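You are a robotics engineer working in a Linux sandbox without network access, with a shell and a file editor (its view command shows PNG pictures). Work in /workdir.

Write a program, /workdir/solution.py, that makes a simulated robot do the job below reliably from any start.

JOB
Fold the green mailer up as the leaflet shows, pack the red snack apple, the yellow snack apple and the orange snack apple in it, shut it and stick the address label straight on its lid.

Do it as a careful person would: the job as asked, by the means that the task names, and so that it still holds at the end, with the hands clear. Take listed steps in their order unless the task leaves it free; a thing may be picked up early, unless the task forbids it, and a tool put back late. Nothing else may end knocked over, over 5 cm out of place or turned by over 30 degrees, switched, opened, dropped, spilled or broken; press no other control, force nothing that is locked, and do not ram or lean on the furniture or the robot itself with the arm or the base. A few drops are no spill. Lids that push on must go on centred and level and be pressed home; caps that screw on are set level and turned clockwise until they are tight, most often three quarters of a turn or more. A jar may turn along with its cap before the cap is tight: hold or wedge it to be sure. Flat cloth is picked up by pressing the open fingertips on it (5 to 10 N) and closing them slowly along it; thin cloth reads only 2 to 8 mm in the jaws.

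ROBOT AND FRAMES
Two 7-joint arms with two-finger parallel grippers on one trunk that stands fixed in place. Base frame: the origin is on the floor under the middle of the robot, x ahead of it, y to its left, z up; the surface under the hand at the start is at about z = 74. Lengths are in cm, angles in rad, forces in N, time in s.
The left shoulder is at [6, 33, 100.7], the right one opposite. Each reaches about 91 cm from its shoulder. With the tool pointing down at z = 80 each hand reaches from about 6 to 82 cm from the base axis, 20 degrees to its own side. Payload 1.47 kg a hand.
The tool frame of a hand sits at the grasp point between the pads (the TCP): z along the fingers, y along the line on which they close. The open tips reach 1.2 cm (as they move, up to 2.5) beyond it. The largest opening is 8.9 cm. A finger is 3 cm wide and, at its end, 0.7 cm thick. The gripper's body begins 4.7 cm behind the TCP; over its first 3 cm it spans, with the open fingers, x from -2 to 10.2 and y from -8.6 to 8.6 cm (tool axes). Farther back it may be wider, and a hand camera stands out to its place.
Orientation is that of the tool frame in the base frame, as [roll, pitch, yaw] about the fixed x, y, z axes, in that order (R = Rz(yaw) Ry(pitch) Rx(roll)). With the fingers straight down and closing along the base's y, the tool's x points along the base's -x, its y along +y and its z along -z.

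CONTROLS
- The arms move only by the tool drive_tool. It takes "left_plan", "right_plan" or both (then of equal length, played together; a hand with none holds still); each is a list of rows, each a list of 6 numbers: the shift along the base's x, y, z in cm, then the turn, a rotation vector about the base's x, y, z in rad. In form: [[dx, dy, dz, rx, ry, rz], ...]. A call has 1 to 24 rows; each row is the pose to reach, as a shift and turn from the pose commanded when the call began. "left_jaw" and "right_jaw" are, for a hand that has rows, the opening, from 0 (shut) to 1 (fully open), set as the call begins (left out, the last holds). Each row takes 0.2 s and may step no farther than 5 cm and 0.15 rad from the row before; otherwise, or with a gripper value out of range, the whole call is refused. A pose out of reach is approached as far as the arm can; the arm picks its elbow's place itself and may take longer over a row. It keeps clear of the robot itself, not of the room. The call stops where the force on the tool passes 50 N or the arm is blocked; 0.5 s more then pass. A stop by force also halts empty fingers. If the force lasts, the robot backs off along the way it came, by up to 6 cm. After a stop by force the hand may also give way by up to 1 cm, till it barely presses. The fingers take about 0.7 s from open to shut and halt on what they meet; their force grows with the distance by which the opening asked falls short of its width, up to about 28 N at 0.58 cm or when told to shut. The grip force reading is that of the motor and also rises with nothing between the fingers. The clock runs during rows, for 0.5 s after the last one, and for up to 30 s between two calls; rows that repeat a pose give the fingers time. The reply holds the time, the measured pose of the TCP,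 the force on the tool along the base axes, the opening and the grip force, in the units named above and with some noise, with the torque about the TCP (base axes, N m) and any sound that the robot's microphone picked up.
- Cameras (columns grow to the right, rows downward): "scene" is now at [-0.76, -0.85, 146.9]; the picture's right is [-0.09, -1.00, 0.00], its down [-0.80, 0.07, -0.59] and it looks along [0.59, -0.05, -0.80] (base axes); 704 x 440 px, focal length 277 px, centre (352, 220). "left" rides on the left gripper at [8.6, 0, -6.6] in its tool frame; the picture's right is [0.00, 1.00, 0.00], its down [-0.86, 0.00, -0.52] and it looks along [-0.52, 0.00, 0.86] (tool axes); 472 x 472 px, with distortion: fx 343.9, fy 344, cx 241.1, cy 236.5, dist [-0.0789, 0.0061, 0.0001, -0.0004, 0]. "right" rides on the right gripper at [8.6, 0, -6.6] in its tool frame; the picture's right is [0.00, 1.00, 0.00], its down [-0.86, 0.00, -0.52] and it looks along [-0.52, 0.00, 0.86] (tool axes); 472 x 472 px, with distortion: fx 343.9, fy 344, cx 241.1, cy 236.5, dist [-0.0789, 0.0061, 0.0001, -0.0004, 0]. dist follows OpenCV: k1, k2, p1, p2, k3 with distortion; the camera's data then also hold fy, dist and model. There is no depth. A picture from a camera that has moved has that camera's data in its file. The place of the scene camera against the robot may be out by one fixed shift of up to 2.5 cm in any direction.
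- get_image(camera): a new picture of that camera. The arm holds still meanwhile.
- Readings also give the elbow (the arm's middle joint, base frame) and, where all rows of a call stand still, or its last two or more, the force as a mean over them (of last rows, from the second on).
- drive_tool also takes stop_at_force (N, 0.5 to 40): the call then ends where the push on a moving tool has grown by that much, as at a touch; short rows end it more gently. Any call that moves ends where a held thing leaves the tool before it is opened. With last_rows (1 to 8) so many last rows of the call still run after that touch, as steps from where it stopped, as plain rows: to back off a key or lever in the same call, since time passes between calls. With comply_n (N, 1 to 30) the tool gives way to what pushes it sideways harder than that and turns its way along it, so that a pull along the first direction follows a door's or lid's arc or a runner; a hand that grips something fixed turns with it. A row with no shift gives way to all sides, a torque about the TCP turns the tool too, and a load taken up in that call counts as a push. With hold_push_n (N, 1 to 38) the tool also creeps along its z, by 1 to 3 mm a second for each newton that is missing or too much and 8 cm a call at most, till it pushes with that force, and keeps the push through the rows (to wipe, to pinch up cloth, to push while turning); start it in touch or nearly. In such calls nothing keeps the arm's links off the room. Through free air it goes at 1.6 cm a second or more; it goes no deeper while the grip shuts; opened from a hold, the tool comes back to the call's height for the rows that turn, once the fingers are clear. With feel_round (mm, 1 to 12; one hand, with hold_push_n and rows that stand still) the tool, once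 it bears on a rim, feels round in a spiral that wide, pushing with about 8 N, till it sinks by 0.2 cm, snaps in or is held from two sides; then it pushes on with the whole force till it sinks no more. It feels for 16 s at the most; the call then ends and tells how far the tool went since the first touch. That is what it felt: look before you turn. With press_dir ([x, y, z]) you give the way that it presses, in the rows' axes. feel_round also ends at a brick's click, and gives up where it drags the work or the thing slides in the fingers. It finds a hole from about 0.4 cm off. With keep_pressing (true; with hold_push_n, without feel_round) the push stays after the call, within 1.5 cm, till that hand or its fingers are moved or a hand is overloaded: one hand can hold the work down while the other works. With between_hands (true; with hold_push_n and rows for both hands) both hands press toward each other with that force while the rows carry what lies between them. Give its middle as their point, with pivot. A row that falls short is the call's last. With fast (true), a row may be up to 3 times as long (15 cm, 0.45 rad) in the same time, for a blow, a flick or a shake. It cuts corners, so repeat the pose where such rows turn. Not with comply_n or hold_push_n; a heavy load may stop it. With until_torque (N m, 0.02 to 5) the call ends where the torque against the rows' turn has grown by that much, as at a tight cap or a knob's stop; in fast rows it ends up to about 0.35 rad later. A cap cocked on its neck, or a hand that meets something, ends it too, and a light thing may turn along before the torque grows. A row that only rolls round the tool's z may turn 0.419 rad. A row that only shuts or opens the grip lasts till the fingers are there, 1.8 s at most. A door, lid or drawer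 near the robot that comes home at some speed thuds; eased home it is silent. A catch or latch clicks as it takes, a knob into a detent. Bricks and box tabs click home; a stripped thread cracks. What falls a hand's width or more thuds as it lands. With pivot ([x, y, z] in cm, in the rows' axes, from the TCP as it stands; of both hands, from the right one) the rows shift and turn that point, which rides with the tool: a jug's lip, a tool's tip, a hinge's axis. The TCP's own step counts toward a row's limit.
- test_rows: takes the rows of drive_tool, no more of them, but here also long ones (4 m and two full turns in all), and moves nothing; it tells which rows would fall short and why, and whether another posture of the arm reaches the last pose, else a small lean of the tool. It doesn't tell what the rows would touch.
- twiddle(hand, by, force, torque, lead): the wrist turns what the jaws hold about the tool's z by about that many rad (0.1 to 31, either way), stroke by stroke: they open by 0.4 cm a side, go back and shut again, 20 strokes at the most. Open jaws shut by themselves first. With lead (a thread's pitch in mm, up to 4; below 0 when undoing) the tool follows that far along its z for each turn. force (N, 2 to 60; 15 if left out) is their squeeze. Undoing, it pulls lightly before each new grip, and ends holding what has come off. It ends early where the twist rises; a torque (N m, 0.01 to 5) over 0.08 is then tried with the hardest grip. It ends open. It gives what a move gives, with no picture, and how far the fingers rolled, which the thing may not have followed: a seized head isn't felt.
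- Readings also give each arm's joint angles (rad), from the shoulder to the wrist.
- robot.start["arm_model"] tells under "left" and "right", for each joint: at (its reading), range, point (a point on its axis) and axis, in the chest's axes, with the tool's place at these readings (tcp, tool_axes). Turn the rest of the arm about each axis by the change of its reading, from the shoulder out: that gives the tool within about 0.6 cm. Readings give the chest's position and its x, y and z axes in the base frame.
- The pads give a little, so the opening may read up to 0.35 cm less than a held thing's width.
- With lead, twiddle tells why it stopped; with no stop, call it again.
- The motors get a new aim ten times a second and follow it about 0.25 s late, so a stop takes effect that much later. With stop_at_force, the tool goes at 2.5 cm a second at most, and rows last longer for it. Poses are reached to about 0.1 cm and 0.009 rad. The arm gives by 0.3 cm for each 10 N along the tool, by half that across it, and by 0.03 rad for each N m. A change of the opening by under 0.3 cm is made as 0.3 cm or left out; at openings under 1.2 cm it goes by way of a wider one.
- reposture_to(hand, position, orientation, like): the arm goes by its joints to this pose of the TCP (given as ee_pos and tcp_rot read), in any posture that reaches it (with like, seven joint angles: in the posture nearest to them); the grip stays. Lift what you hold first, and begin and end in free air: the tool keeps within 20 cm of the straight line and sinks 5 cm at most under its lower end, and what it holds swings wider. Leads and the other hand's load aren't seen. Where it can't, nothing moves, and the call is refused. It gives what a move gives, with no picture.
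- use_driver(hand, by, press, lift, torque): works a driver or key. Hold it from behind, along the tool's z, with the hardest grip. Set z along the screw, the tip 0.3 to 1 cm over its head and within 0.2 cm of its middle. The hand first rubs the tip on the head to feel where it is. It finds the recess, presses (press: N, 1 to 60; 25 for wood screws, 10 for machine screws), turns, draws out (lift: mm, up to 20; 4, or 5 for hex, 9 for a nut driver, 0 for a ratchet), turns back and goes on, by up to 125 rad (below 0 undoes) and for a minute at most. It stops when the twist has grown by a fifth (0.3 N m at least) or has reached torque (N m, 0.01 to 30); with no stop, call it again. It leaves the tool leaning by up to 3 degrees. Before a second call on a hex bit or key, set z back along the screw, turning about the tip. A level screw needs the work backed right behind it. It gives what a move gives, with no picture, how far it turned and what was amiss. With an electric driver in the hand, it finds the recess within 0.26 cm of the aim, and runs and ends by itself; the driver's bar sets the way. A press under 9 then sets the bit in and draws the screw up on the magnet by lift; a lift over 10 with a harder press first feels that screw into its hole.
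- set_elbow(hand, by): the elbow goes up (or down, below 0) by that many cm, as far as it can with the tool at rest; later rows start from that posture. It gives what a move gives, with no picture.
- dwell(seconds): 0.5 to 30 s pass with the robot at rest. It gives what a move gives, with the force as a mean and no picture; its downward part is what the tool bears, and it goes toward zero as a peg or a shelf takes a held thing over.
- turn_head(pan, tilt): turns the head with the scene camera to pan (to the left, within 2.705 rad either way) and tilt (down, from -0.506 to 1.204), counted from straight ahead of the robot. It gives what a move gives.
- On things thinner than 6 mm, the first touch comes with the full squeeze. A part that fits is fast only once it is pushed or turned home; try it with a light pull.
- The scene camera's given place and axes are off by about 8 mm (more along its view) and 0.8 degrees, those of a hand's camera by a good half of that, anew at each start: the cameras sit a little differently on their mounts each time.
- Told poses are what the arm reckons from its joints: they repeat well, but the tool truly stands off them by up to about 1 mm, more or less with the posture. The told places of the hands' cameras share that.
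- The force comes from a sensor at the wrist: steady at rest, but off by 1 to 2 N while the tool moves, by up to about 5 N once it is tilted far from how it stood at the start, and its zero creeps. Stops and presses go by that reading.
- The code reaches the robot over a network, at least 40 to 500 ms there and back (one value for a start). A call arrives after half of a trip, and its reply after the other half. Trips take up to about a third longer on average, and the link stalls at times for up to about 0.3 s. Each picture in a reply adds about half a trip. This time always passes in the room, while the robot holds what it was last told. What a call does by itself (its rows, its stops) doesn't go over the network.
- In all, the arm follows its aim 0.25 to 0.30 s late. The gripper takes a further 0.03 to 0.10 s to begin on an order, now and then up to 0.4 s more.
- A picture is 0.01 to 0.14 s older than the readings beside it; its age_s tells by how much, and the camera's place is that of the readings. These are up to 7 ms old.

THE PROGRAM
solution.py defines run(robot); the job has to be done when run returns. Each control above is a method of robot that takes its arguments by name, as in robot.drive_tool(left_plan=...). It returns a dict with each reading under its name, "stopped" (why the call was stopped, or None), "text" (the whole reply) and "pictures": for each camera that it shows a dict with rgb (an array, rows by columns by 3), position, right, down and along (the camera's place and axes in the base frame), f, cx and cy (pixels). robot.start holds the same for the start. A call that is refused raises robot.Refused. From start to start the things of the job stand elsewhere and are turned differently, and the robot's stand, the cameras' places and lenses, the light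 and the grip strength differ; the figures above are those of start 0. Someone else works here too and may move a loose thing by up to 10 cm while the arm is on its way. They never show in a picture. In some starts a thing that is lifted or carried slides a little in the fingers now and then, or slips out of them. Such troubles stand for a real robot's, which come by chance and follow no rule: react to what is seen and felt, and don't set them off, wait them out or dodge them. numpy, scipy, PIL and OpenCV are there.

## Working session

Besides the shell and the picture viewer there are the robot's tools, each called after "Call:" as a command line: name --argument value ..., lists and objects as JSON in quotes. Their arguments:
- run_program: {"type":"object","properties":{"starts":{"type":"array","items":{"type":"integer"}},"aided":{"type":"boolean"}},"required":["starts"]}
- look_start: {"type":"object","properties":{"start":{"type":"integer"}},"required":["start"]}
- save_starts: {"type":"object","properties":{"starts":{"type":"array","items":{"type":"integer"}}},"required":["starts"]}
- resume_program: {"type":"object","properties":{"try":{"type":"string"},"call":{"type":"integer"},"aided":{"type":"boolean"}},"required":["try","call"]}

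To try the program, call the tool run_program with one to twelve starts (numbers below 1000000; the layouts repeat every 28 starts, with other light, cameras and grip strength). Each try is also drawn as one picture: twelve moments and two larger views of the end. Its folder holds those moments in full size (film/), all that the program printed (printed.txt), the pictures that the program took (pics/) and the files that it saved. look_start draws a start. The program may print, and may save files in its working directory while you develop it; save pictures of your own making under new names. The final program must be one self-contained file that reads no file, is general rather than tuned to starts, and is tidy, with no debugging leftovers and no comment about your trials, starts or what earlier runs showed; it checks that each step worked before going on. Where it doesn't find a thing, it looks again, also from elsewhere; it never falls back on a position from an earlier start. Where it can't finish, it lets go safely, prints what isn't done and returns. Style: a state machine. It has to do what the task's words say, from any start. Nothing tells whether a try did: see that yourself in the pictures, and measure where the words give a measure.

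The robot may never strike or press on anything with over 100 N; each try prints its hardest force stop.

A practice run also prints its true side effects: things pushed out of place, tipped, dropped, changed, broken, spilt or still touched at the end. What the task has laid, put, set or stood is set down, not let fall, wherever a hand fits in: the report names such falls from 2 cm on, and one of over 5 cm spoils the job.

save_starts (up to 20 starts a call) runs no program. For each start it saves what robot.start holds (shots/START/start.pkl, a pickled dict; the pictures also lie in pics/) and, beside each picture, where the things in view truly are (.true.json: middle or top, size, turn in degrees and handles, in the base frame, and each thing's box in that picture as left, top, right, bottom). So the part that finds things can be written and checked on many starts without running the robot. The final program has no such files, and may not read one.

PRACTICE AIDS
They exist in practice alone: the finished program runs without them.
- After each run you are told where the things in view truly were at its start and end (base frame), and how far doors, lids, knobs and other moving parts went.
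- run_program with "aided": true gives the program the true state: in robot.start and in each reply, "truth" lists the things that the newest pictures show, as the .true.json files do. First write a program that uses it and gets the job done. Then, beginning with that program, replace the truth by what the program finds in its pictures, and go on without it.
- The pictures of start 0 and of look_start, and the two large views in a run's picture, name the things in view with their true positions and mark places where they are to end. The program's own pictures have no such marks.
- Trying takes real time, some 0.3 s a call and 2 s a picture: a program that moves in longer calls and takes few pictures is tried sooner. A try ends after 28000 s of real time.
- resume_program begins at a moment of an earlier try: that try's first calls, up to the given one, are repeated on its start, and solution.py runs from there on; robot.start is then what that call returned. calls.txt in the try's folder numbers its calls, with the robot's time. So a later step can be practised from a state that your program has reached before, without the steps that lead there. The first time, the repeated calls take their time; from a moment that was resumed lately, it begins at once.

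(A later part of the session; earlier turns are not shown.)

```bash
cd /workdir && cat dev/model.py dev/col.py dev/feas.py dev/t1.py dev/vis.py dev/mont.py dev/last.sh dev/summ.py dev/top.py; python3 dev/summ.py | head -80
```

```text
MODEL={'left': {'at': [0.48433, -0.04451, 0.06877, 1.93574, 0.00367, 1.25035, -2.5871], 'range': [[-3.05433, 3.05433], [-2.02458, 2.05949], [-3.05433, 3.05433], [-0.05236, 3.15905], [-3.05433, 3.05433], [-1.65806, 3.10669], [-3.05433, 3.05433]], 'point': [[6.0, 33.0, 0.0], [6.0, 33.0, 0.0], [4.85, 33.61, 29.27], [9.31, 30.85, 29.5], [39.05, 12.5, 26.07], [39.05, 12.5, 26.07], [45.52, 8.51, 16.37]], 'axis': [[0.0, 0.0, -1.0], [0.4657, 0.885, 0.0], [0.0394, -0.0207, -0.999], [0.5254, 0.8509, 0.0031], [-0.808, 0.4978, 0.3151], [0.5244, 0.8515, -0.0005], [0.0003, 0.0004, 1.0]], 'slides': [False, False, False, False, False, False, False], 'tcp': [45.51, 8.51, 1.39], 'tool_axes': [[-1.0, -0.0025, 0.0003], [-0.0025, 1.0, -0.0004], [-0.0003, -0.0004, -1.0]]}, 'right': {'at': [1.31545, -0.69726, -0.75224, 2.17835, -0.45623, 1.51774, -2.42479], 'range': [[-3.05433, 3.05433], [-2.02458, 2.05949], [-3.05433, 3.05433], [-0.05236, 3.15905], [-3.05433, 3.05433], [-1.65806, 3.10669], [-3.05433, 3.05433]], 'point': [[6.0, -33.0, 0.0], [6.0, -33.0, 0.0], [1.25, -51.2, 22.46], [5.46, -49.27, 24.92], [33.72, -29.06, 30.07], [33.72, -29.06, 30.07], [39.45, -24.06, 20.37]], 'axis': [[0.0, 0.0, 1.0], [-0.9676, 0.2525, 0.0], [-0.1621, -0.6213, 0.7666], [-0.5743, 0.6912, 0.4387], [0.7514, 0.6577, -0.0527], [-0.6587, 0.7524, -0.0014], [0.0012, -0.0008, -1.0]], 'slides': [False, False, False, False, False, False, False], 'tcp': [39.47, -24.07, 5.39], 'tool_axes': [[-1.0, -0.0023, -0.0012], [-0.0023, 1.0, -0.0008], [0.0012, -0.0008, -1.0]]}}
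exec(open('dev/feas.py').read())
import cv2
from scipy.spatial import cKDTree
def boxpts(lo,hi,d=0.5):
    g=[np.linspace(a,b,max(2,int((b-a)/d)+2)) for a,b in zip(lo,hi)]
    P=np.stack(np.meshgrid(*g),-1).reshape(-1,3); on=((P==lo)|(P==hi)).any(1); return P[on]
def prism(poly,hx,d=0.4):
    poly=np.array(poly,float); out=[]
    for a,b in zip(poly,np.roll(poly,-1,0)):
        for t in np.linspace(0,1,int(np.linalg.norm(b-a)/d)+2):
            for x in np.linspace(-hx,hx,7): out.append((x,*(a+(b-a)*t)))
    return np.array(out)
def cyl(r,z0,z1):
    return np.array([(r*math.cos(a),r*math.sin(a),z) for a in np.linspace(0,6.28,40) for z in np.arange(z0,z1+.1,0.7)])
def hand(gap):
    t=tip_len(gap); g=gap/2; H={}
    for s,n in ((1,'+'),(-1,'-')):
        m=A(1,s,1)
        H['tip'+n]=prism([(g,t),(g+.7,t),(g+1.0,t-2.5),(g,t-2.5)],1.5)*m
        H['fin'+n]=prism([(g,t-2.6),(g+1.0,t-2.6),(g+2.2,t-4.3),(g+3.7,t-5.8),(g+3.7,t-6.9),(g+.4,t-5.2),(g,t-4)],1.6)*m
        H['knu'+n]=prism([(g+3.8,t-5.9),(max(g+4.1,5.5),-7),(max(g+2.5,5.5),-9),(4,-10.2),(1.3,-7.6),(g+.4,t-5)],1.9)*m
    H['body']=np.r_[boxpts((-2,-4.2,-10),(2,4.2,-5.2)),cyl(3.9,-15,-8.5)]
    H['cam']=np.r_[boxpts((6.5,-2.3,-10),(10.2,2.3,-4.7)),boxpts((3,-2,-15),(8,2,-10))]
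    H['wrist']=cyl(4.6,-30,-15)
    return H
def panels(a):
    g=lambda k:a.get(k,0); P={}
    def add(n,o,u,v,poly): P[n]=(o,u,v,np.array(poly,np.float32))
    R=lambda x,y0,y1:[(-x,y0),(x,y0),(x,y1),(-x,y1)]
    EAR=[(0,.2),(5.5,.4),(5.5,5),(3.1,6.4),(0,6.6)]
    add('base',A(0,0,.15),X,Y,R(10.33,-5.9,5.9))
    for n,s in (('front',-1),('back',1)):
        t=g(n); o=A(0,s*5.9,.15); d=A(0,s*cos(t),sin(t)); nn=A(0,-s*sin(t),cos(t)); add(n,o,X,d,R(10,0,6.9))
        for m,k in (('L',-1),('R',1)):
            e=g(m+n[0]); add(m+n[0]+'ear',o+k*10*X,k*X*cos(e)+nn*sin(e),d,EAR)
    o=o+6.88*d; t+=g('lid'); d=A(0,cos(t),sin(t)); nn=A(0,-sin(t),cos(t)); add('lid',o,X,d,R(9.2,0,11.49))
    for m,k in (('L',-1),('R',1)):
        e=g(m+'w'); add(m+'wing',o+k*9.2*X,k*X*cos(e)+nn*sin(e),d,[(0,.2),(2.3,.8),(4.5,2.4),(6,4.9),(6,8.7),(0,10.8)])
    o=o+11.49*d; t+=g('tuck'); add('tuck',o,X,A(0,cos(t),sin(t)),R(8.7,0,6.33))
    for m,k in (('L',-1),('R',1)):
        o=A(k*10.33,0,.15); t=0
        for n,l,w in (('1',6.9,5.95),('2',.68,5.6),('3',6.85,5.5)):
            t+=g(m+n); d=A(k*cos(t),0,sin(t)); add(m+n,o,Y,d,R(w,0,l)); o=o+l*d
    return P
def pdist(pan,Q):
    o,u,v,poly=pan; n=np.cross(u,v); L=(Q-o)@np.column_stack([u,v,n]); p=L[:,:2]
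    a=poly; b=np.roll(poly,-1,0); e=b-a; w=p[:,None]-a; t=np.clip((w*e).sum(-1)/(e*e).sum(-1),0,1)
    d=np.linalg.norm(w-t[...,None]*e,axis=-1).min(1); cr=e[:,0]*w[...,1]-e[:,1]*w[...,0]
    d[(cr>=0).all(1)|(cr<=0).all(1)]=0
    return np.hypot(d,L[:,2])-.15
F0=Frame(0,0,0,0)
def placed(pose,gap): return {k:v@pose[1].T+pose[0] for k,v in hand(gap).items()}
def clear(pose,gap,ang,lim=0.8,other=None,edge=-99):
    H=placed(pose,gap); P=panels(ang); out=[]
    for k,Q in H.items():
        for n,pan in P.items():
            d=pdist(pan,Q).min()
            if d<lim: out.append(f'{k}/{n}:{d:.1f}')
        m=Q[:,1]>edge
        if m.any() and Q[m,2].min()<lim: out.append(f'{k}/table:{Q[m,2].min():.1f}')
    if other:
        d=cKDTree(np.vstack(list(placed(*other).values()))).query(np.vstack(list(H.values())))[0].min(); out.append(f'hands:{d:.1f}')
    return ' '.join(out)
def draw(hands,ang,s=9):
    ims=[]
    for U,V in ((X,UP),(Y,UP),(X,Y)):
        im=np.full((380,480,3),255,np.uint8); f=lambda Q:np.c_[240+s*Q@U,(330 if V is UP else 230)-s*Q@V].astype(np.int32)
        for (pose,gap),c in zip(hands,((200,80,0),(0,0,200))):
            for p in f(np.vstack(list(placed(pose,gap).values()))): cv2.circle(im,tuple(p),0,c)
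        for o,u,v,poly in panels(ang).values(): cv2.polylines(im,[f(o+poly[:,:1]*u+poly[:,1:]*v)],True,(0,130,0),1)
        ims.append(im)
    return np.hstack(ims)
exec(open('dev/model.py').read()); exec(open('dev/lib2.py').read())
K={h:Kin(m,A(0,0,100.7)) for h,m in MODEL.items()}
def first(k,p,R):
    d=p-k.pt[0]; head=math.atan2(d[1],d[0])*k.ax[0][2]; out=[]
    for q5,q6 in ((0,1.3),(1.2,1.0),(-1.2,1.0)):
        for q7 in (-2,0,2):
            q,e=k.ik(p,R,A(head,0.2,0,1.7,q5,q6,q7),pull=0.3,n=30)
            if e<3e-3 and q[5]>0: out.append((abs(q[2])+0.4*abs(q[4]),q))
    return min(out,key=lambda t:t[0])[1] if out else None
def check(h,fn,places=((33.7,2),(33.7,-12),(41,-3),(49.7,2),(49.7,-12))):
    for x,y in places:
        way=fn(Frame(x,y,-90)); k=K[h]; q=first(k,*way[0])
        if q is None: print((x,y),'no start'); continue
        qs=[]; w=0
        for a,c in zip(way,way[1:]+way[-1:]):
            for p,R in lerp(a,c,3,0.15):
                q,e=k.ik(p,R,q,pull=0.2,n=6,free=True); qs.append(q); w=max(w,e)
        qs=np.array(qs); print((x,y),f'err={w:.3f}',' '.join(f'J{i+1}[{qs[:,i].min():.1f},{qs[:,i].max():.1f}]' for i in (1,3,4,5,6)))
exec(open('dev/col.py').read()); exec(open('dev/ops2.py').read())
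pl=((38,-3),(42,-12),(52,2),(52,-12))
print('back ear')
for psi,t,o,bk in ((0,52,.8,5),(0,52,.8,0),(0,52,0,0),(30,65,0,0),(60,70,0,0),(90,62,0,0),(110,60,0,0)):
    print(psi,o,bk,clear(ear(F0,1,1,t,psi,o,bk),0,{'front':80,'back':t,'Rf':61,'Rb':psi},other=(pinch(F0,-1),0.3),lim=1.2))
print('raise')
for (x,z),h in zip(RAISE,(10,20,.8,4.58,80,97)): print(x,clear(under(F0,1,x,z),0,dict(front=78,back=52,Rf=90,Rb=90,R1=h),other=(pinch(F0,-1),0.3)))
ang=dict(front=90,back=90,Rf=90,Rb=90,Lf=82,Lb=82,L1=50)
print('alpha',clear(alpha(F0,-1),OPEN,ang,lim=1.5))
ims=[]
for (x,z,p),(h1,h) in zip(WRAP,((50,0),(70,0),(90,0),(90,18),(90,33),(90,45),(90,57),(90,65))):
    a=dict(ang,R1=h1,R2=h,R3=h); P=wrap(F0,1,x,z,p,5.2)
    print(x,z,clear(P,5.2,a,other=(alpha(F0,-1),OPEN)))
    if p in (42,0): ims.append(draw([(P,5.2),(alpha(F0,-1),OPEN)],a))
cv2.imwrite('dev/a.png',np.vstack(ims))
for h,k in SIDE.items():
    print(h); 
    check(h,lambda F:[ear(F,k,1,52,0),ear(F,k,1,60,110)],pl)
    check(h,lambda F:[ear(F,k,-1,80,0),ear(F,k,-1,80,120)],pl)
    check(h,lambda F:[under(F,k,*c) for c in RAISE],pl)
    check(h,lambda F:[wrap(F,k,*c,5.2) for c in WRAP],pl)
    check(h,lambda F:[alpha(F,k)],pl); break
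import numpy as np, cv2, json, pickle
from PIL import Image
def load(png):
    d=json.load(open(png[:-4]+'.json')); d={k:(np.array(v) if isinstance(v,list) else v) for k,v in d.items()}
    d['rgb']=np.array(Image.open(png).convert('RGB')); return d
def project(c,P):
    Q=(np.asarray(P,float)-c['position'])@np.column_stack([c['right'],c['down'],c['along']])
    z=np.maximum(Q[...,2],1e-3); x=Q[...,0]/z; y=Q[...,1]/z
    if 'dist' in c:
        k1,k2,p1,p2,k3=c['dist']; r=np.minimum(x*x+y*y,2.5); g=1+r*(k1+r*(k2+r*k3))
        x,y=x*g+2*p1*x*y+p2*(r+2*x*x),y*g+p1*(r+2*y*y)+2*p2*x*y
    return np.stack([c['cx']+c['f']*x,c['cy']+c.get('fy',c['f'])*y],-1)
def rect(c,fn,us,vs):
    U,V=np.meshgrid(us,vs); uv=project(c,fn(U,V)).astype(np.float32)
    return cv2.remap(c['rgb'],uv[...,0]-0.5,uv[...,1]-0.5,cv2.INTER_LINEAR)
import sys
from PIL import Image,ImageDraw
# mont.py out cols scale files...
out,cols,sc=sys.argv[1],int(sys.argv[2]),float(sys.argv[3])
fs=sys.argv[4:]
ims=[Image.open(f).convert('RGB') for f in fs]
ims=[i.resize((int(i.width*sc),int(i.height*sc)),Image.LANCZOS) for i in ims]
w=max(i.width for i in ims);h=max(i.height for i in ims)
W=Image.new('RGB',(w*cols,h*((len(ims)+cols-1)//cols)))
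for k,i in enumerate(ims):
    ImageDraw.Draw(i).text((3,3),fs[k].split('/')[-1],fill=(255,255,0))
    W.paste(i,(w*(k%cols),h*(k//cols)))
W.save(out)
#!/bin/bash
# last.sh [cols scale] : montage of the last run's own pictures
cd /workdir; d=$(ls -d runs/* | tail -1); date +%T; echo $d
python3 dev/mont.py dev/m.png ${1:-4} ${2:-0.8} $(ls $d/pics/*.png | grep -v 000_ | tail -${3:-12})
import json,pickle,numpy as np
for s in range(28):
    T={}
    ap=[]
    for c in ('scene','left','right'):
        d=json.load(open(f'shots/{s}/pics/000_{c}.true.json'))
        for t in d['things']:
            if t['name']=='snack apple':
                if t['centre'] not in [a['centre'] for a in ap]: ap.append(t)
            else: T[t['name']]=t
    st=pickle.load(open(f'shots/{s}/start.pkl','rb'))
    m=T.get('green mailer'); l=T.get('address label')
    print(s,'M',m and (m['centre'],m['size'],m['yaw']),'L',l and (l['centre'],l['size'],l['yaw'],l['tilt']))
    print('    A',[(a['centre'],a['size'][:3]) for a in ap], [k for k in T if 'mailer' not in k and 'label' not in k])
    print('    hands',st['left_ee_pos'],st['right_ee_pos'],st['head pan, tilt'],st['chest position'])
import sys,json; sys.path.insert(0,'dev')
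from vis import *
import math
half=[(0,-12.8),(13.1,-12.4),(15.5,-10.9),(15.5,-5.95),(17.9,-5.95),(24.6,-5.25),(24.6,5.25),(17.9,5.95),(15.5,5.95),(15.5,10.9),(13.1,12.4),(9.2,12.8),(15.2,17.7),(15.2,21.5),(9.2,23.6),(8.7,30.6),(0,30.6)]
out=np.array(half+[(-x,y) for x,y in half[::-1]])
ims=[]
S=2
for s in range(28):
    c=load(f'shots/{s}/pics/000_scene.png')
    im=rect(c,lambda U,V:np.stack([V,U,U*0+74],-1),np.arange(90,-90,-1/S),np.arange(120,15,-1/S)).copy()
    px=lambda x,y:(int((90-y)*S),int((120-x)*S))
    T=[]
    for k in ('scene','left','right'): T+=json.load(open(f'shots/{s}/pics/000_{k}.true.json'))['things']
    for t in T:
        if 'centre' not in t: continue
        x,y,_=t['centre']; a=math.radians(t.get('yaw',0)); R=np.array([[math.cos(a),-math.sin(a)],[math.sin(a),math.cos(a)]])
        if t['name']=='green mailer': cv2.polylines(im,[np.array([px(*(R@p+[x,y])) for p in out])],True,(0,255,0),1)
        if t['name']=='snack apple': cv2.circle(im,px(x,y),int(2.7*S),(255,0,0),1)
        if t['name']=='address label': cv2.polylines(im,[np.array([px(*(R@p+[x,y])) for p in np.array([(-6,-2.5),(6,-2.5),(6,9),(-6,9)])])],True,(255,0,255),1)
    cv2.drawMarker(im,px(50,0),(255,255,0),0,8)
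    cv2.putText(im,str(s),(3,14),0,0.5,(255,0,0),2); ims.append(im)
ims+=[ims[0]*0]*2
Image.fromarray(np.vstack([np.hstack(ims[i:i+5]) for i in range(0,30,5)])).save('dev/m.png')
0 M ([45.1, -10.2, 74.1], [20.6, 11.8, 0.3], -107.0) L ([57.5, 27.6, 81.5], [10.0, 10.0, 0.0], -112.0, 0)
    A [([42.8, -41.4, 76.5], [5.2, 5.2, 5.0]), ([51.9, -41.7, 76.6], [5.3, 5.5, 5.2]), ([63.5, -30.9, 76.6], [5.3, 5.6, 5.3])] []
    hands [49.69, 2.61, 102.49] [48.12, -44.08, 98.8] [-0.089, 0.934] [-0.01, -0.01, 100.71]
1 M ([55.0, -10.7, 74.1], [20.6, 11.8, 0.3], -100.0) L ([62.0, 31.3, 81.5], [10.0, 10.0, 0.0], -116.0, 0)
    A [([42.9, -32.6, 76.5], [5.2, 5.2, 5.0]), ([57.2, -40.8, 76.6], [5.3, 5.5, 5.2]), ([78.2, -30.3, 76.6], [5.3, 5.6, 5.3])] []
    hands [39.13, 3.26, 106.9] [49.57, -35.94, 97.8] [-0.023, 0.888] [-0.01, -0.01, 100.7]
2 M ([46.7, 5.4, 74.1], [20.6, 11.8, 0.3], -102.0) L ([55.3, 37.2, 81.5], [10.0, 10.0, 0.0], -70.0, 0)
    A [([56.3, -20.4, 76.5], [5.2, 5.2, 5.0]), ([39.7, -33.9, 76.6], [5.3, 5.5, 5.2]), ([66.0, -25.4, 76.6], [5.3, 5.6, 5.3])] []
    hands [43.9, 14.57, 102.81] [42.34, -18.72, 104.59] [-0.073, 0.923] [0.01, -0.02, 100.7]
3 M ([59.0, -9.3, 74.1], [20.6, 11.8, 0.3], 42.0) L ([47.7, 31.8, 81.5], [10.0, 10.0, 0.0], -108.0, 0)
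    A [([55.5, -49.3, 76.5], [5.2, 5.2, 5.0]), ([48.0, -28.7, 76.6], [5.3, 5.5, 5.2]), ([55.7, -41.2, 76.6], [5.3, 5.6, 5.3])] []
    hands [38.34, 7.98, 107.24] [43.94, -40.93, 108.08] [0.021, 0.92] [0.0, 0.0, 100.69]
4 M ([56.2, -4.4, 74.1], [20.6, 11.8, 0.3], -103.0) L ([54.7, 29.1, 81.5], [10.0, 10.0, 0.0], -95.0, 0)
    A [([45.7, -35.6, 76.5], [5.2, 5.2, 5.0]), ([65.3, -33.3, 76.6], [5.3, 5.5, 5.2]), ([77.6, -27.2, 76.6], [5.3, 5.6, 5.3])] []
    hands [38.58, 6.55, 108.37] [41.9, -33.65, 102.36] [-0.072, 0.85] [0.02, 0.01, 100.7]
5 M ([48.0, 0.6, 74.1], [20.6, 11.8, 0.3], -100.0) L ([64.3, 38.0, 81.5], [10.0, 10.0, 0.0], -124.0, 0)
    A [([61.3, -31.2, 76.5], [5.2, 5.2, 5.0]), ([60.8, -19.5, 76.6], [5.3, 5.5, 5.2]), ([39.1, -28.8, 76.6], [5.3, 5.6, 5.3])] []
    hands [36.58, 13.93, 108.45] [45.2, -22.67, 101.25] [0.024, 0.918] [0.01, 0.01, 100.69]
6 M ([50.9, -4.6, 74.1], [20.6, 11.8, 0.3], -65.0) L ([59.4, 23.1, 81.5], [10.0, 10.0, 0.0], -61.0, 0)
    A [([34.2, -29.7, 76.5], [5.2, 5.2, 5.0]), ([59.2, -39.6, 76.6], [5.3, 5.5, 5.2]), ([64.8, -28.1, 76.6], [5.3, 5.6, 5.3])] []
    hands [38.96, 3.9, 106.13] [42.67, -26.43, 105.19] [-0.045, 0.963] [-0.01, 0.0, 100.7]
7 M ([48.4, 3.6, 74.1], [20.6, 11.8, 0.3], -105.0) L ([60.8, 35.2, 81.5], [10.0, 10.0, 0.0], -94.0, 0)
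    A [([48.2, -34.5, 76.5], [5.2, 5.2, 5.0]), ([62.7, -37.9, 76.6], [5.3, 5.5, 5.2]), ([61.9, -20.2, 76.6], [5.3, 5.6, 5.3])] []
    hands [45.51, 8.5, 102.08] [39.47, -24.05, 106.08] [0.08, 0.906] [0.0, -0.01, 100.7]
8 M ([50.8, 8.8, 74.1], [20.6, 11.8, 0.3], -95.0) L ([67.6, 39.3, 81.5], [10.0, 10.0, 0.0], -124.0, 0)
    A [([42.3, -13.4, 76.6], [5.2, 5.2, 5.0]), ([50.6, -23.7, 76.6], [5.3, 5.5, 5.2]), ([69.3, -23.0, 76.6], [5.3, 5.6, 5.3])] []
    hands [42.75, 17.66, 103.79] [43.26, -16.56, 104.53] [0.087, 0.897] [-0.0, -0.01, 100.71]
9 M ([54.5, 8.8, 74.1], [20.6, 11.8, 0.3], -102.0) L ([60.2, 43.2, 81.5], [10.0, 10.0, 0.0], -122.0, 0)
    A [([47.5, -33.2, 76.5], [5.2, 5.2, 5.0]), ([63.2, -27.5, 76.6], [5.3, 5.5, 5.2]), ([69.9, -16.4, 76.6], [5.3, 5.6, 5.3])] []
    hands [41.78, 19.91, 105.17] [41.14, -21.21, 105.22] [0.169, 0.925] [0.0, 0.0, 100.71]
10 M ([69.5, -5.5, 74.1], [20.6, 11.8, 0.3], 62.0) L ([48.1, 32.6, 81.5], [10.0, 10.0, 0.0], -81.0, 0)
    A [([49.8, -27.0, 76.5], [5.2, 5.2, 5.0]), ([44.2, -12.8, 76.6], [5.3, 5.5, 5.2]), ([61.6, -42.1, 76.6], [5.3, 5.6, 5.3])] []
    hands [44.25, 13.53, 105.54] [47.93, -26.67, 97.81] [-0.045, 0.888] [-0.01, -0.0, 100.7]
11 M ([53.1, -0.6, 74.1], [20.6, 11.8, 0.3], -66.0) L ([57.2, 27.8, 81.5], [10.0, 10.0, 0.0], -81.0, 0)
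    A [([65.2, -32.6, 76.5], [5.2, 5.2, 5.0]), ([52.1, -40.2, 76.6], [5.3, 5.5, 5.2]), ([76.0, -28.3, 76.6], [5.3, 5.6, 5.3])] []
    hands [44.74, 11.8, 103.71] [44.82, -34.9, 102.46] [0.058, 0.703] [0.01, 0.01, 100.7]
12 M ([56.6, -8.4, 74.1], [20.6, 11.8, 0.3], -105.0) L ([65.0, 24.4, 81.5], [10.0, 10.0, 0.0], -65.0, 0)
    A [([46.3, -42.3, 76.5], [5.2, 5.2, 5.0]), ([63.0, -45.3, 76.6], [5.3, 5.5, 5.2]), ([37.6, -35.2, 76.6], [5.3, 5.6, 5.3])] []
    hands [45.6, 7.89, 102.94] [49.65, -38.78, 107.65] [-0.047, 0.946] [-0.0, 0.02, 100.7]
13 M ([51.3, -2.9, 74.1], [20.6, 11.8, 0.3], -68.0) L ([56.7, 40.0, 81.5], [10.0, 10.0, 0.0], -63.0, 0)
    A [([42.5, -24.5, 76.5], [5.2, 5.2, 5.0]), ([71.4, -30.2, 76.6], [5.3, 5.5, 5.2]), ([72.8, -17.0, 76.6], [5.3, 5.6, 5.3])] []
    hands [44.78, 11.64, 98.67] [58.74, -30.01, 98.34] [0.131, 0.925] [0.0, -0.01, 100.7]
14 M ([50.5, -9.0, 74.1], [20.6, 11.8, 0.3], -92.0) L ([48.4, 23.8, 81.5], [10.0, 10.0, 0.0], -77.0, 0)
    A [([48.9, -54.8, 76.5], [5.2, 5.2, 5.0]), ([50.7, -44.4, 76.6], [5.3, 5.5, 5.2]), ([61.1, -47.5, 76.6], [5.3, 5.6, 5.3])] []
    hands [49.82, 0.38, 107.89] [44.06, -40.76, 106.69] [-0.216, 0.899] [-0.0, 0.01, 100.7]
15 M ([57.3, 5.6, 74.1], [20.6, 11.8, 0.3], -107.0) L ([59.8, 41.7, 81.5], [10.0, 10.0, 0.0], -102.0, 0)
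    A [([54.0, -25.6, 76.5], [5.2, 5.2, 5.0]), ([74.8, -24.6, 76.6], [5.3, 5.5, 5.2]), ([82.1, -15.6, 76.6], [5.3, 5.6, 5.3])] []
    hands [46.1, 18.87, 98.69] [56.18, -19.52, 97.67] [0.124, 0.841] [0.01, -0.0, 100.71]
16 M ([53.4, -0.9, 74.1], [20.6, 11.8, 0.3], -107.0) L ([45.8, 29.1, 81.5], [10.0, 10.0, 0.0], -68.0, 0)
    A [([44.3, -44.3, 76.5], [5.2, 5.2, 5.0]), ([58.2, -43.0, 76.6], [5.3, 5.5, 5.2]), ([60.1, -35.2, 76.6], [5.3, 5.6, 5.3])] []
    hands [38.93, 4.45, 107.54] [38.24, -26.08, 108.55] [-0.019, 0.953] [0.02, -0.02, 100.7]
17 M ([49.3, -7.3, 74.1], [20.6, 11.8, 0.3], -81.0) L ([50.2, 28.4, 81.5], [10.0, 10.0, 0.0], -124.0, 0)
    A [([37.4, -34.1, 76.5], [5.2, 5.2, 5.0]), ([58.0, -45.2, 76.6], [5.3, 5.5, 5.2]), ([67.7, -35.4, 76.6], [5.3, 5.6, 5.3])] []
    hands [52.5, 1.22, 101.97] [45.48, -45.12, 100.13] [-0.087, 0.899] [0.01, 0.01, 100.7]
18 M ([70.0, -12.4, 74.1], [20.6, 11.8, 0.3], 82.0) L ([41.8, 11.5, 81.5], [10.0, 10.0, 0.0], -102.0, 0)
    A [([37.6, -45.4, 76.5], [5.2, 5.2, 5.0]), ([54.7, -51.9, 76.6], [5.3, 5.5, 5.2]), ([52.5, -40.3, 76.6], [5.3, 5.6, 5.3])] []
    hands [46.25, -0.71, 98.58] [43.35, -36.17, 107.59] [-0.377, 0.953] [0.02, 0.02, 100.7]
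19 M ([57.8, -2.2, 74.1], [20.6, 11.8, 0.3], -83.0) L ([56.0, 33.3, 81.5], [10.0, 10.0, 0.0], -73.0, 0)
    A [([47.4, -37.1, 76.5], [5.2, 5.2, 5.0]), ([60.3, -39.8, 76.6], [5.3, 5.5, 5.2]), ([67.5, -23.2, 76.6], [5.3, 5.6, 5.3])] []
    hands [38.34, 7.91, 108.22] [36.59, -28.34, 107.66] [-0.089, 0.855] [-0.01, -0.0, 100.7]
20 M ([46.2, 8.8, 74.1], [20.6, 11.8, 0.3], -101.0) L ([37.2, 41.2, 81.5], [10.0, 10.0, 0.0], -70.0, 0)
    A [([36.9, -24.1, 76.5], [5.2, 5.2, 5.0]), ([50.2, -34.6, 76.6], [5.3, 5.5, 5.2]), ([60.2, -22.2, 76.6], [5.3, 5.6, 5.3])] []
    hands [42.26, 18.94, 101.59] [41.69, -20.16, 103.15] [0.145, 0.997] [0.01, 0.02, 100.7]
21 M ([44.4, -6.9, 74.1], [20.6, 11.8, 0.3], -81.0) L ([47.7, 37.4, 81.5], [10.0, 10.0, 0.0], -111.0, 0)
    A [([38.9, -33.6, 76.5], [5.2, 5.2, 5.0]), ([56.2, -36.6, 76.6], [5.3, 5.5, 5.2]), ([46.6, -32.9, 76.7], [5.3, 5.6, 5.3])] []
    hands [38.58, 6.72, 106.01] [44.34, -40.93, 108.56] [0.056, 0.974] [-0.01, 0.03, 100.71]
22 M ([40.6, 1.0, 74.1], [20.6, 11.8, 0.3], -107.0) L ([39.4, 36.9, 81.5], [10.0, 10.0, 0.0], -106.0, 0)
    A [([41.6, -29.5, 76.5], [5.2, 5.2, 5.0]), ([44.9, -41.6, 76.6], [5.3, 5.5, 5.2]), ([64.0, -26.2, 76.6], [5.3, 5.6, 5.3])] []
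    hands [44.26, 13.76, 99.1] [45.48, -31.73, 101.26] [0.009, 0.953] [-0.01, 0.02, 100.7]
23 M ([51.6, 2.5, 74.1], [20.6, 11.8, 0.3], -115.0) L ([61.7, 35.0, 81.5], [10.0, 10.0, 0.0], -88.0, 0)
    A [([39.2, -26.7, 76.5], [5.2, 5.2, 5.0]), ([66.5, -38.1, 76.6], [5.3, 5.5, 5.2]), ([49.9, -41.9, 76.6], [5.3, 5.6, 5.3])] []
    hands [38.15, 8.72, 106.06] [37.09, -27.71, 108.52] [-0.07, 0.911] [0.02, 0.01, 100.68]
24 M ([45.7, -2.2, 74.1], [20.6, 11.8, 0.3], -62.0) L ([44.1, 30.5, 81.5], [10.0, 10.0, 0.0], -75.0, 0)
    A [([33.9, -42.3, 76.5], [5.2, 5.2, 5.0]), ([45.1, -45.6, 76.6], [5.3, 5.5, 5.2]), ([59.6, -33.3, 76.6], [5.3, 5.6, 5.3])] []
    hands [46.28, 0.34, 99.83] [41.17, -39.61, 103.42] [-0.117, 0.944] [-0.01, -0.02, 100.71]
25 M ([48.9, -3.2, 74.1], [20.6, 11.8, 0.3], -55.0) L ([47.9, 37.5, 81.5], [10.0, 10.0, 0.0], -107.0, 0)
    A [([45.4, -44.1, 76.5], [5.2, 5.2, 5.0]), ([61.4, -28.0, 76.6], [5.3, 5.5, 5.2]), ([70.4, -27.5, 76.6], [5.3, 5.6, 5.3])] []
    hands [53.99, 15.43, 97.59] [47.27, -38.62, 106.63] [0.03, 0.915] [0.02, -0.01, 100.7]
26 M ([47.5, -12.9, 74.1], [20.6, 11.8, 0.3], -80.0) L ([66.7, 29.9, 81.5], [10.0, 10.0, 0.0], -107.0, 0)
    A [([43.6, -35.5, 76.5], [5.2, 5.2, 5.0]), ([54.1, -42.8, 76.6], [5.3, 5.5, 5.2]), ([71.3, -25.4, 76.7], [5.3, 5.6, 5.3])] []
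```

View /workdir/start0/pics/000_scene.png

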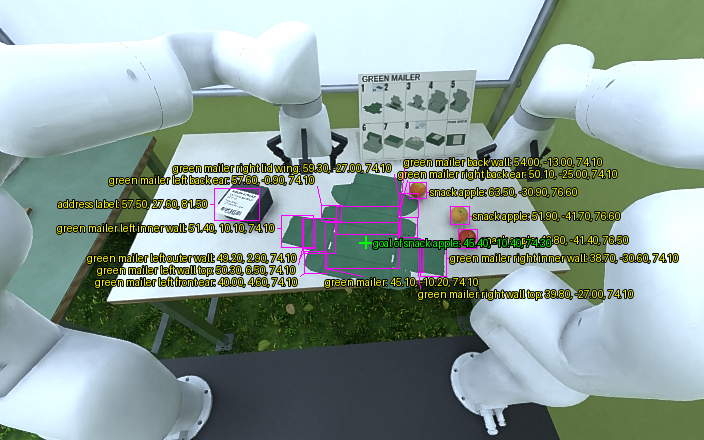

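```bash
cd /workdir && ls runs/026_start7 runs/026_start7/* | head -80; cat runs/026_start7/printed.txt; cat shots/7/*/000_scene.true.json 2>/dev/null | head -100; ls shots/7
```

```text
runs/026_start7/calls.txt
runs/026_start7/film.png
runs/026_start7/printed.txt
runs/026_start7/solution.py

runs/026_start7:
calls.txt
film
film.png
pics
printed.txt
solution.py

runs/026_start7/film:
00_103s.png
01_110s.png
02_110s.png
03_116s.png
04_124s.png
05_124s.png
06_131s.png
07_131s.png
08_138s.png
09_148s.png
10_148s.png
11_151s.png

runs/026_start7/pics:
079_left.json
079_left.png
083_left.json
083_left.png
088_left.json
088_left.png
092_left.json
092_left.png
094_left.json
094_left.png
095_scene.json
095_scene.png
ear t=116.1 l: tip=[-8.63 -3.22  4.9 ] F=[-0.1 -0.4 -0.3] g=0.0 r: tip=[ 5.04 -6.7   4.48] F=[ 0.8 -0.6  0.5] g=0.33
ANG  M=(43.0, -3.1, 74.2, -90.0, 0) L front ear=121.4 front=79.7 back=52.6
  STOP stopped in row 3 (left hand): the arm was blocked (hand on something outside); the command
ear t=122.0 l: tip=[-17.2   10.05   7.15] F=[ 0.9 -0.6 -0.3] g=0.0 r: tip=[ 5.03 -6.67  4.51] F=[0.  0.1 0.2] g=0.27
ANG  M=(43.0, -3.1, 74.2, -90.0, 0) front=79.6 back=52.6 L front ear=62.4
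ANG tipped M=(43.4, -3.1, 75.9, -90.0, 17) front=79.5 back=52.1 L front ear=62.4
ANG on M=(43.1, -3.1, 74.3, -90.0, 1) L inner=9.2 front=79.5 L top=10.0 L outer=2.4 L front ear=62.4 back=51.8
up t=137.3 l: tip=[-10.02  -3.53   6.05] F=[-1.9  0.3 -0.2] g=0.0 r: tip=[ 5.12 -6.69  4.51] F=[ 2.1 -0.5  0.2] g=0.27
ANG up M=(43.0, -3.2, 74.2, -90.0, 0) L front ear=97.2 front=79.7 L inner=8.2 L outer=2.3 L top=129.2 back=51.3
  STOP stopped in row 4 (left hand): the force on the tool passed its limit at 68 N (the readings
Traceback (most recent call last):
  File "solution.py", line 189, in run
    b.go('left',[pinch(F,-1,x=6.5)]); b.jaw('left',0); b.jaw('right',4)
    ~~~~^^^^^^^^^^^^^^^^^^^^^^^^^^^^
  File "solution.py", line 103, in go
    return s.rows({h:s.path(h,way,step,turn)},{h:gap},**opt)
           ~~~~~~^^^^^^^^^^^^^^^^^^^^^^^^^^^^^^^^^^^^^^^^^^^
  File "solution.py", line 91, in rows
    raise Trouble(f'{h} fell short q={s.q(h)} '+s.last['text'][:500])
<run_path>.Trouble: left fell short q=[ 1.76  0.74 -1.29  1.98 -2.34 -0.92 -1.46] time: 150.5
left_ee_pos: [35.45, 3.39, 84.31]
left_tcp_rot: [2.977, -0.002, 1.571]
left_wrist_force: [0.1, -0.4, -0.2]
left_moment: [0.05, 0.01, 0.01]
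left_finger_gap: 3.99
left_gripper_force: 0.1
left_joint angles: [1.765, 0.745, -1.286, 1.981, -2.339, -0.922, -1.456]
left_elbow: [6.9, 11.51, 121.19]
left hand out of reach, approached as far as the arm can: row 4 (row 4: the arm would meet the other arm; short by 1.2 cm and 0.0 rad)
right_ee_pos: [35.93, -7.64, 81.11]
right_tcp_rot: [-2.962, 0.
{"time_s": 0.0, "things": [{"name": "green mailer", "centre": [48.4, 3.6, 74.1], "size": [20.6, 11.8, 0.3], "yaw": -105.0, "tilt": 0, "foot_top_z": [74.0, 74.3], "box": [316, 217, 387, 263]}, {"name": "snack apple", "centre": [48.2, -34.5, 76.5], "size": [5.2, 5.2, 5.0], "yaw": -3.0, "tilt": 0, "foot_top_z": [74.0, 79.0], "box": [464, 233, 482, 251]}, {"name": "green mailer inside", "top": [48.8, 3.5, 74.3], "size": [16.2, 9.1], "yaw": -105.0}, {"name": "snack apple", "centre": [62.7, -37.9, 76.6], "size": [5.3, 5.5, 5.2], "yaw": -105.0, "tilt": 0, "foot_top_z": [74.0, 79.2], "box": [467, 200, 484, 216]}, {"name": "snack apple", "centre": [61.9, -20.2, 76.6], "size": [5.3, 5.6, 5.3], "yaw": -143.0, "tilt": 0, "foot_top_z": [74.0, 79.3], "box": [415, 199, 432, 215]}, {"name": "address label", "centre": [60.8, 35.2, 81.5], "size": [10.0, 10.0, 0.0], "yaw": -94.0, "tilt": 0, "foot_top_z": [81.4, 81.6], "box": [244, 179, 282, 203]}, {"name": "green mailer front wall", "centre": [39.4, 6.0, 74.1], "moves": "turns", "axis": [0.26, 0.96, 0.0], "pivot": [42.7, 5.1, 74.1], "now": 0.0, "shut_open": [90.0, 0.0], "box": [308, 244, 376, 282]}, {"name": "green mailer left front ear", "centre": [42.8, 18.2, 74.1], "handles": [[43.8, 20.1, 74.1]], "moves": "turns", "axis": [0.96, -0.26, 0.0], "pivot": [41.9, 15.7, 74.1], "now": -0.0, "shut_open": [90.0, 0.0], "box": [294, 240, 316, 261]}, {"name": "green mailer left outer wall", "centre": [52.0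, 16.9, 74.1], "moves": "turns", "axis": [0.96, -0.26, 0.0], "pivot": [51.1, 13.5, 74.1], "now": -0.0, "shut_open": [90.0, 0.0], "box": [296, 211, 330, 244]}, {"name": "green mailer back wall", "centre": [57.4, 1.1, 74.1], "moves": "turns", "axis": [-0.26, -0.96, 0.0], "pivot": [54.1, 2.0, 74.1], "now": -0.0, "shut_open": [90.0, 0.0], "box": [331, 203, 391, 233]}, {"name": "green mailer left wall top", "centre": [53.0, 20.5, 74.1], "moves": "turns", "axis": [0.96, -0.26, 0.0], "pivot": [52.9, 20.2, 74.1], "now": 0.0, "shut_open": [90.0, 0.0], "box": [296, 212, 312, 237]}, {"name": "green mailer left back ear", "centre": [60.6, 13.3, 74.1], "handles": [[60.8, 15.4, 74.1]], "moves": "turns", "axis": [0.96, -0.26, 0.0], "pivot": [60.1, 10.7, 74.1], "now": 0.0, "shut_open": [90.0, 0.0], "box": [318, 202, 338, 216]}, {"name": "green mailer right inner wall", "centre": [42.8, -17.0, 74.1], "handles": [[42.1, -19.5, 74.1]], "moves": "turns", "axis": [-0.96, 0.26, 0.0], "pivot": [43.7, -13.7, 74.1], "now": 0.0, "shut_open": [90.0, 0.0], "box": [401, 240, 430, 275]}, {"name": "green mailer right front ear", "centre": [36.2, -6.2, 74.1], "handles": [[36.0, -8.3, 74.1]], "moves": "turns", "axis": [-0.96, 0.26, 0.0], "pivot": [36.7, -3.6, 74.1], "now": -0.0, "shut_open": [90.0, 0.0], "box": [370, 263, 393, 284]}, {"name": "green mailer left inner wall", "centre": [54.0, 24.1, 74.1], "handles": [[54.7, 26.7, 74.1]], "moves": "turns", "axis": [0.96, -0.26, 0.0], "pivot": [53.1, 20.8, 74.1], "now": 0.0, "shut_open": [90.0, 0.0], "box": [278, 208, 310, 236]}, {"name": "green mailer right outer wall", "centre": [44.8, -9.7, 74.1], "moves": "turns", "axis": [-0.96, 0.26, 0.0], "pivot": [45.7, -6.4, 74.1], "now": -0.0, "shut_open": [90.0, 0.0], "box": [377, 233, 408, 270]}]}pics
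start.pkl
```

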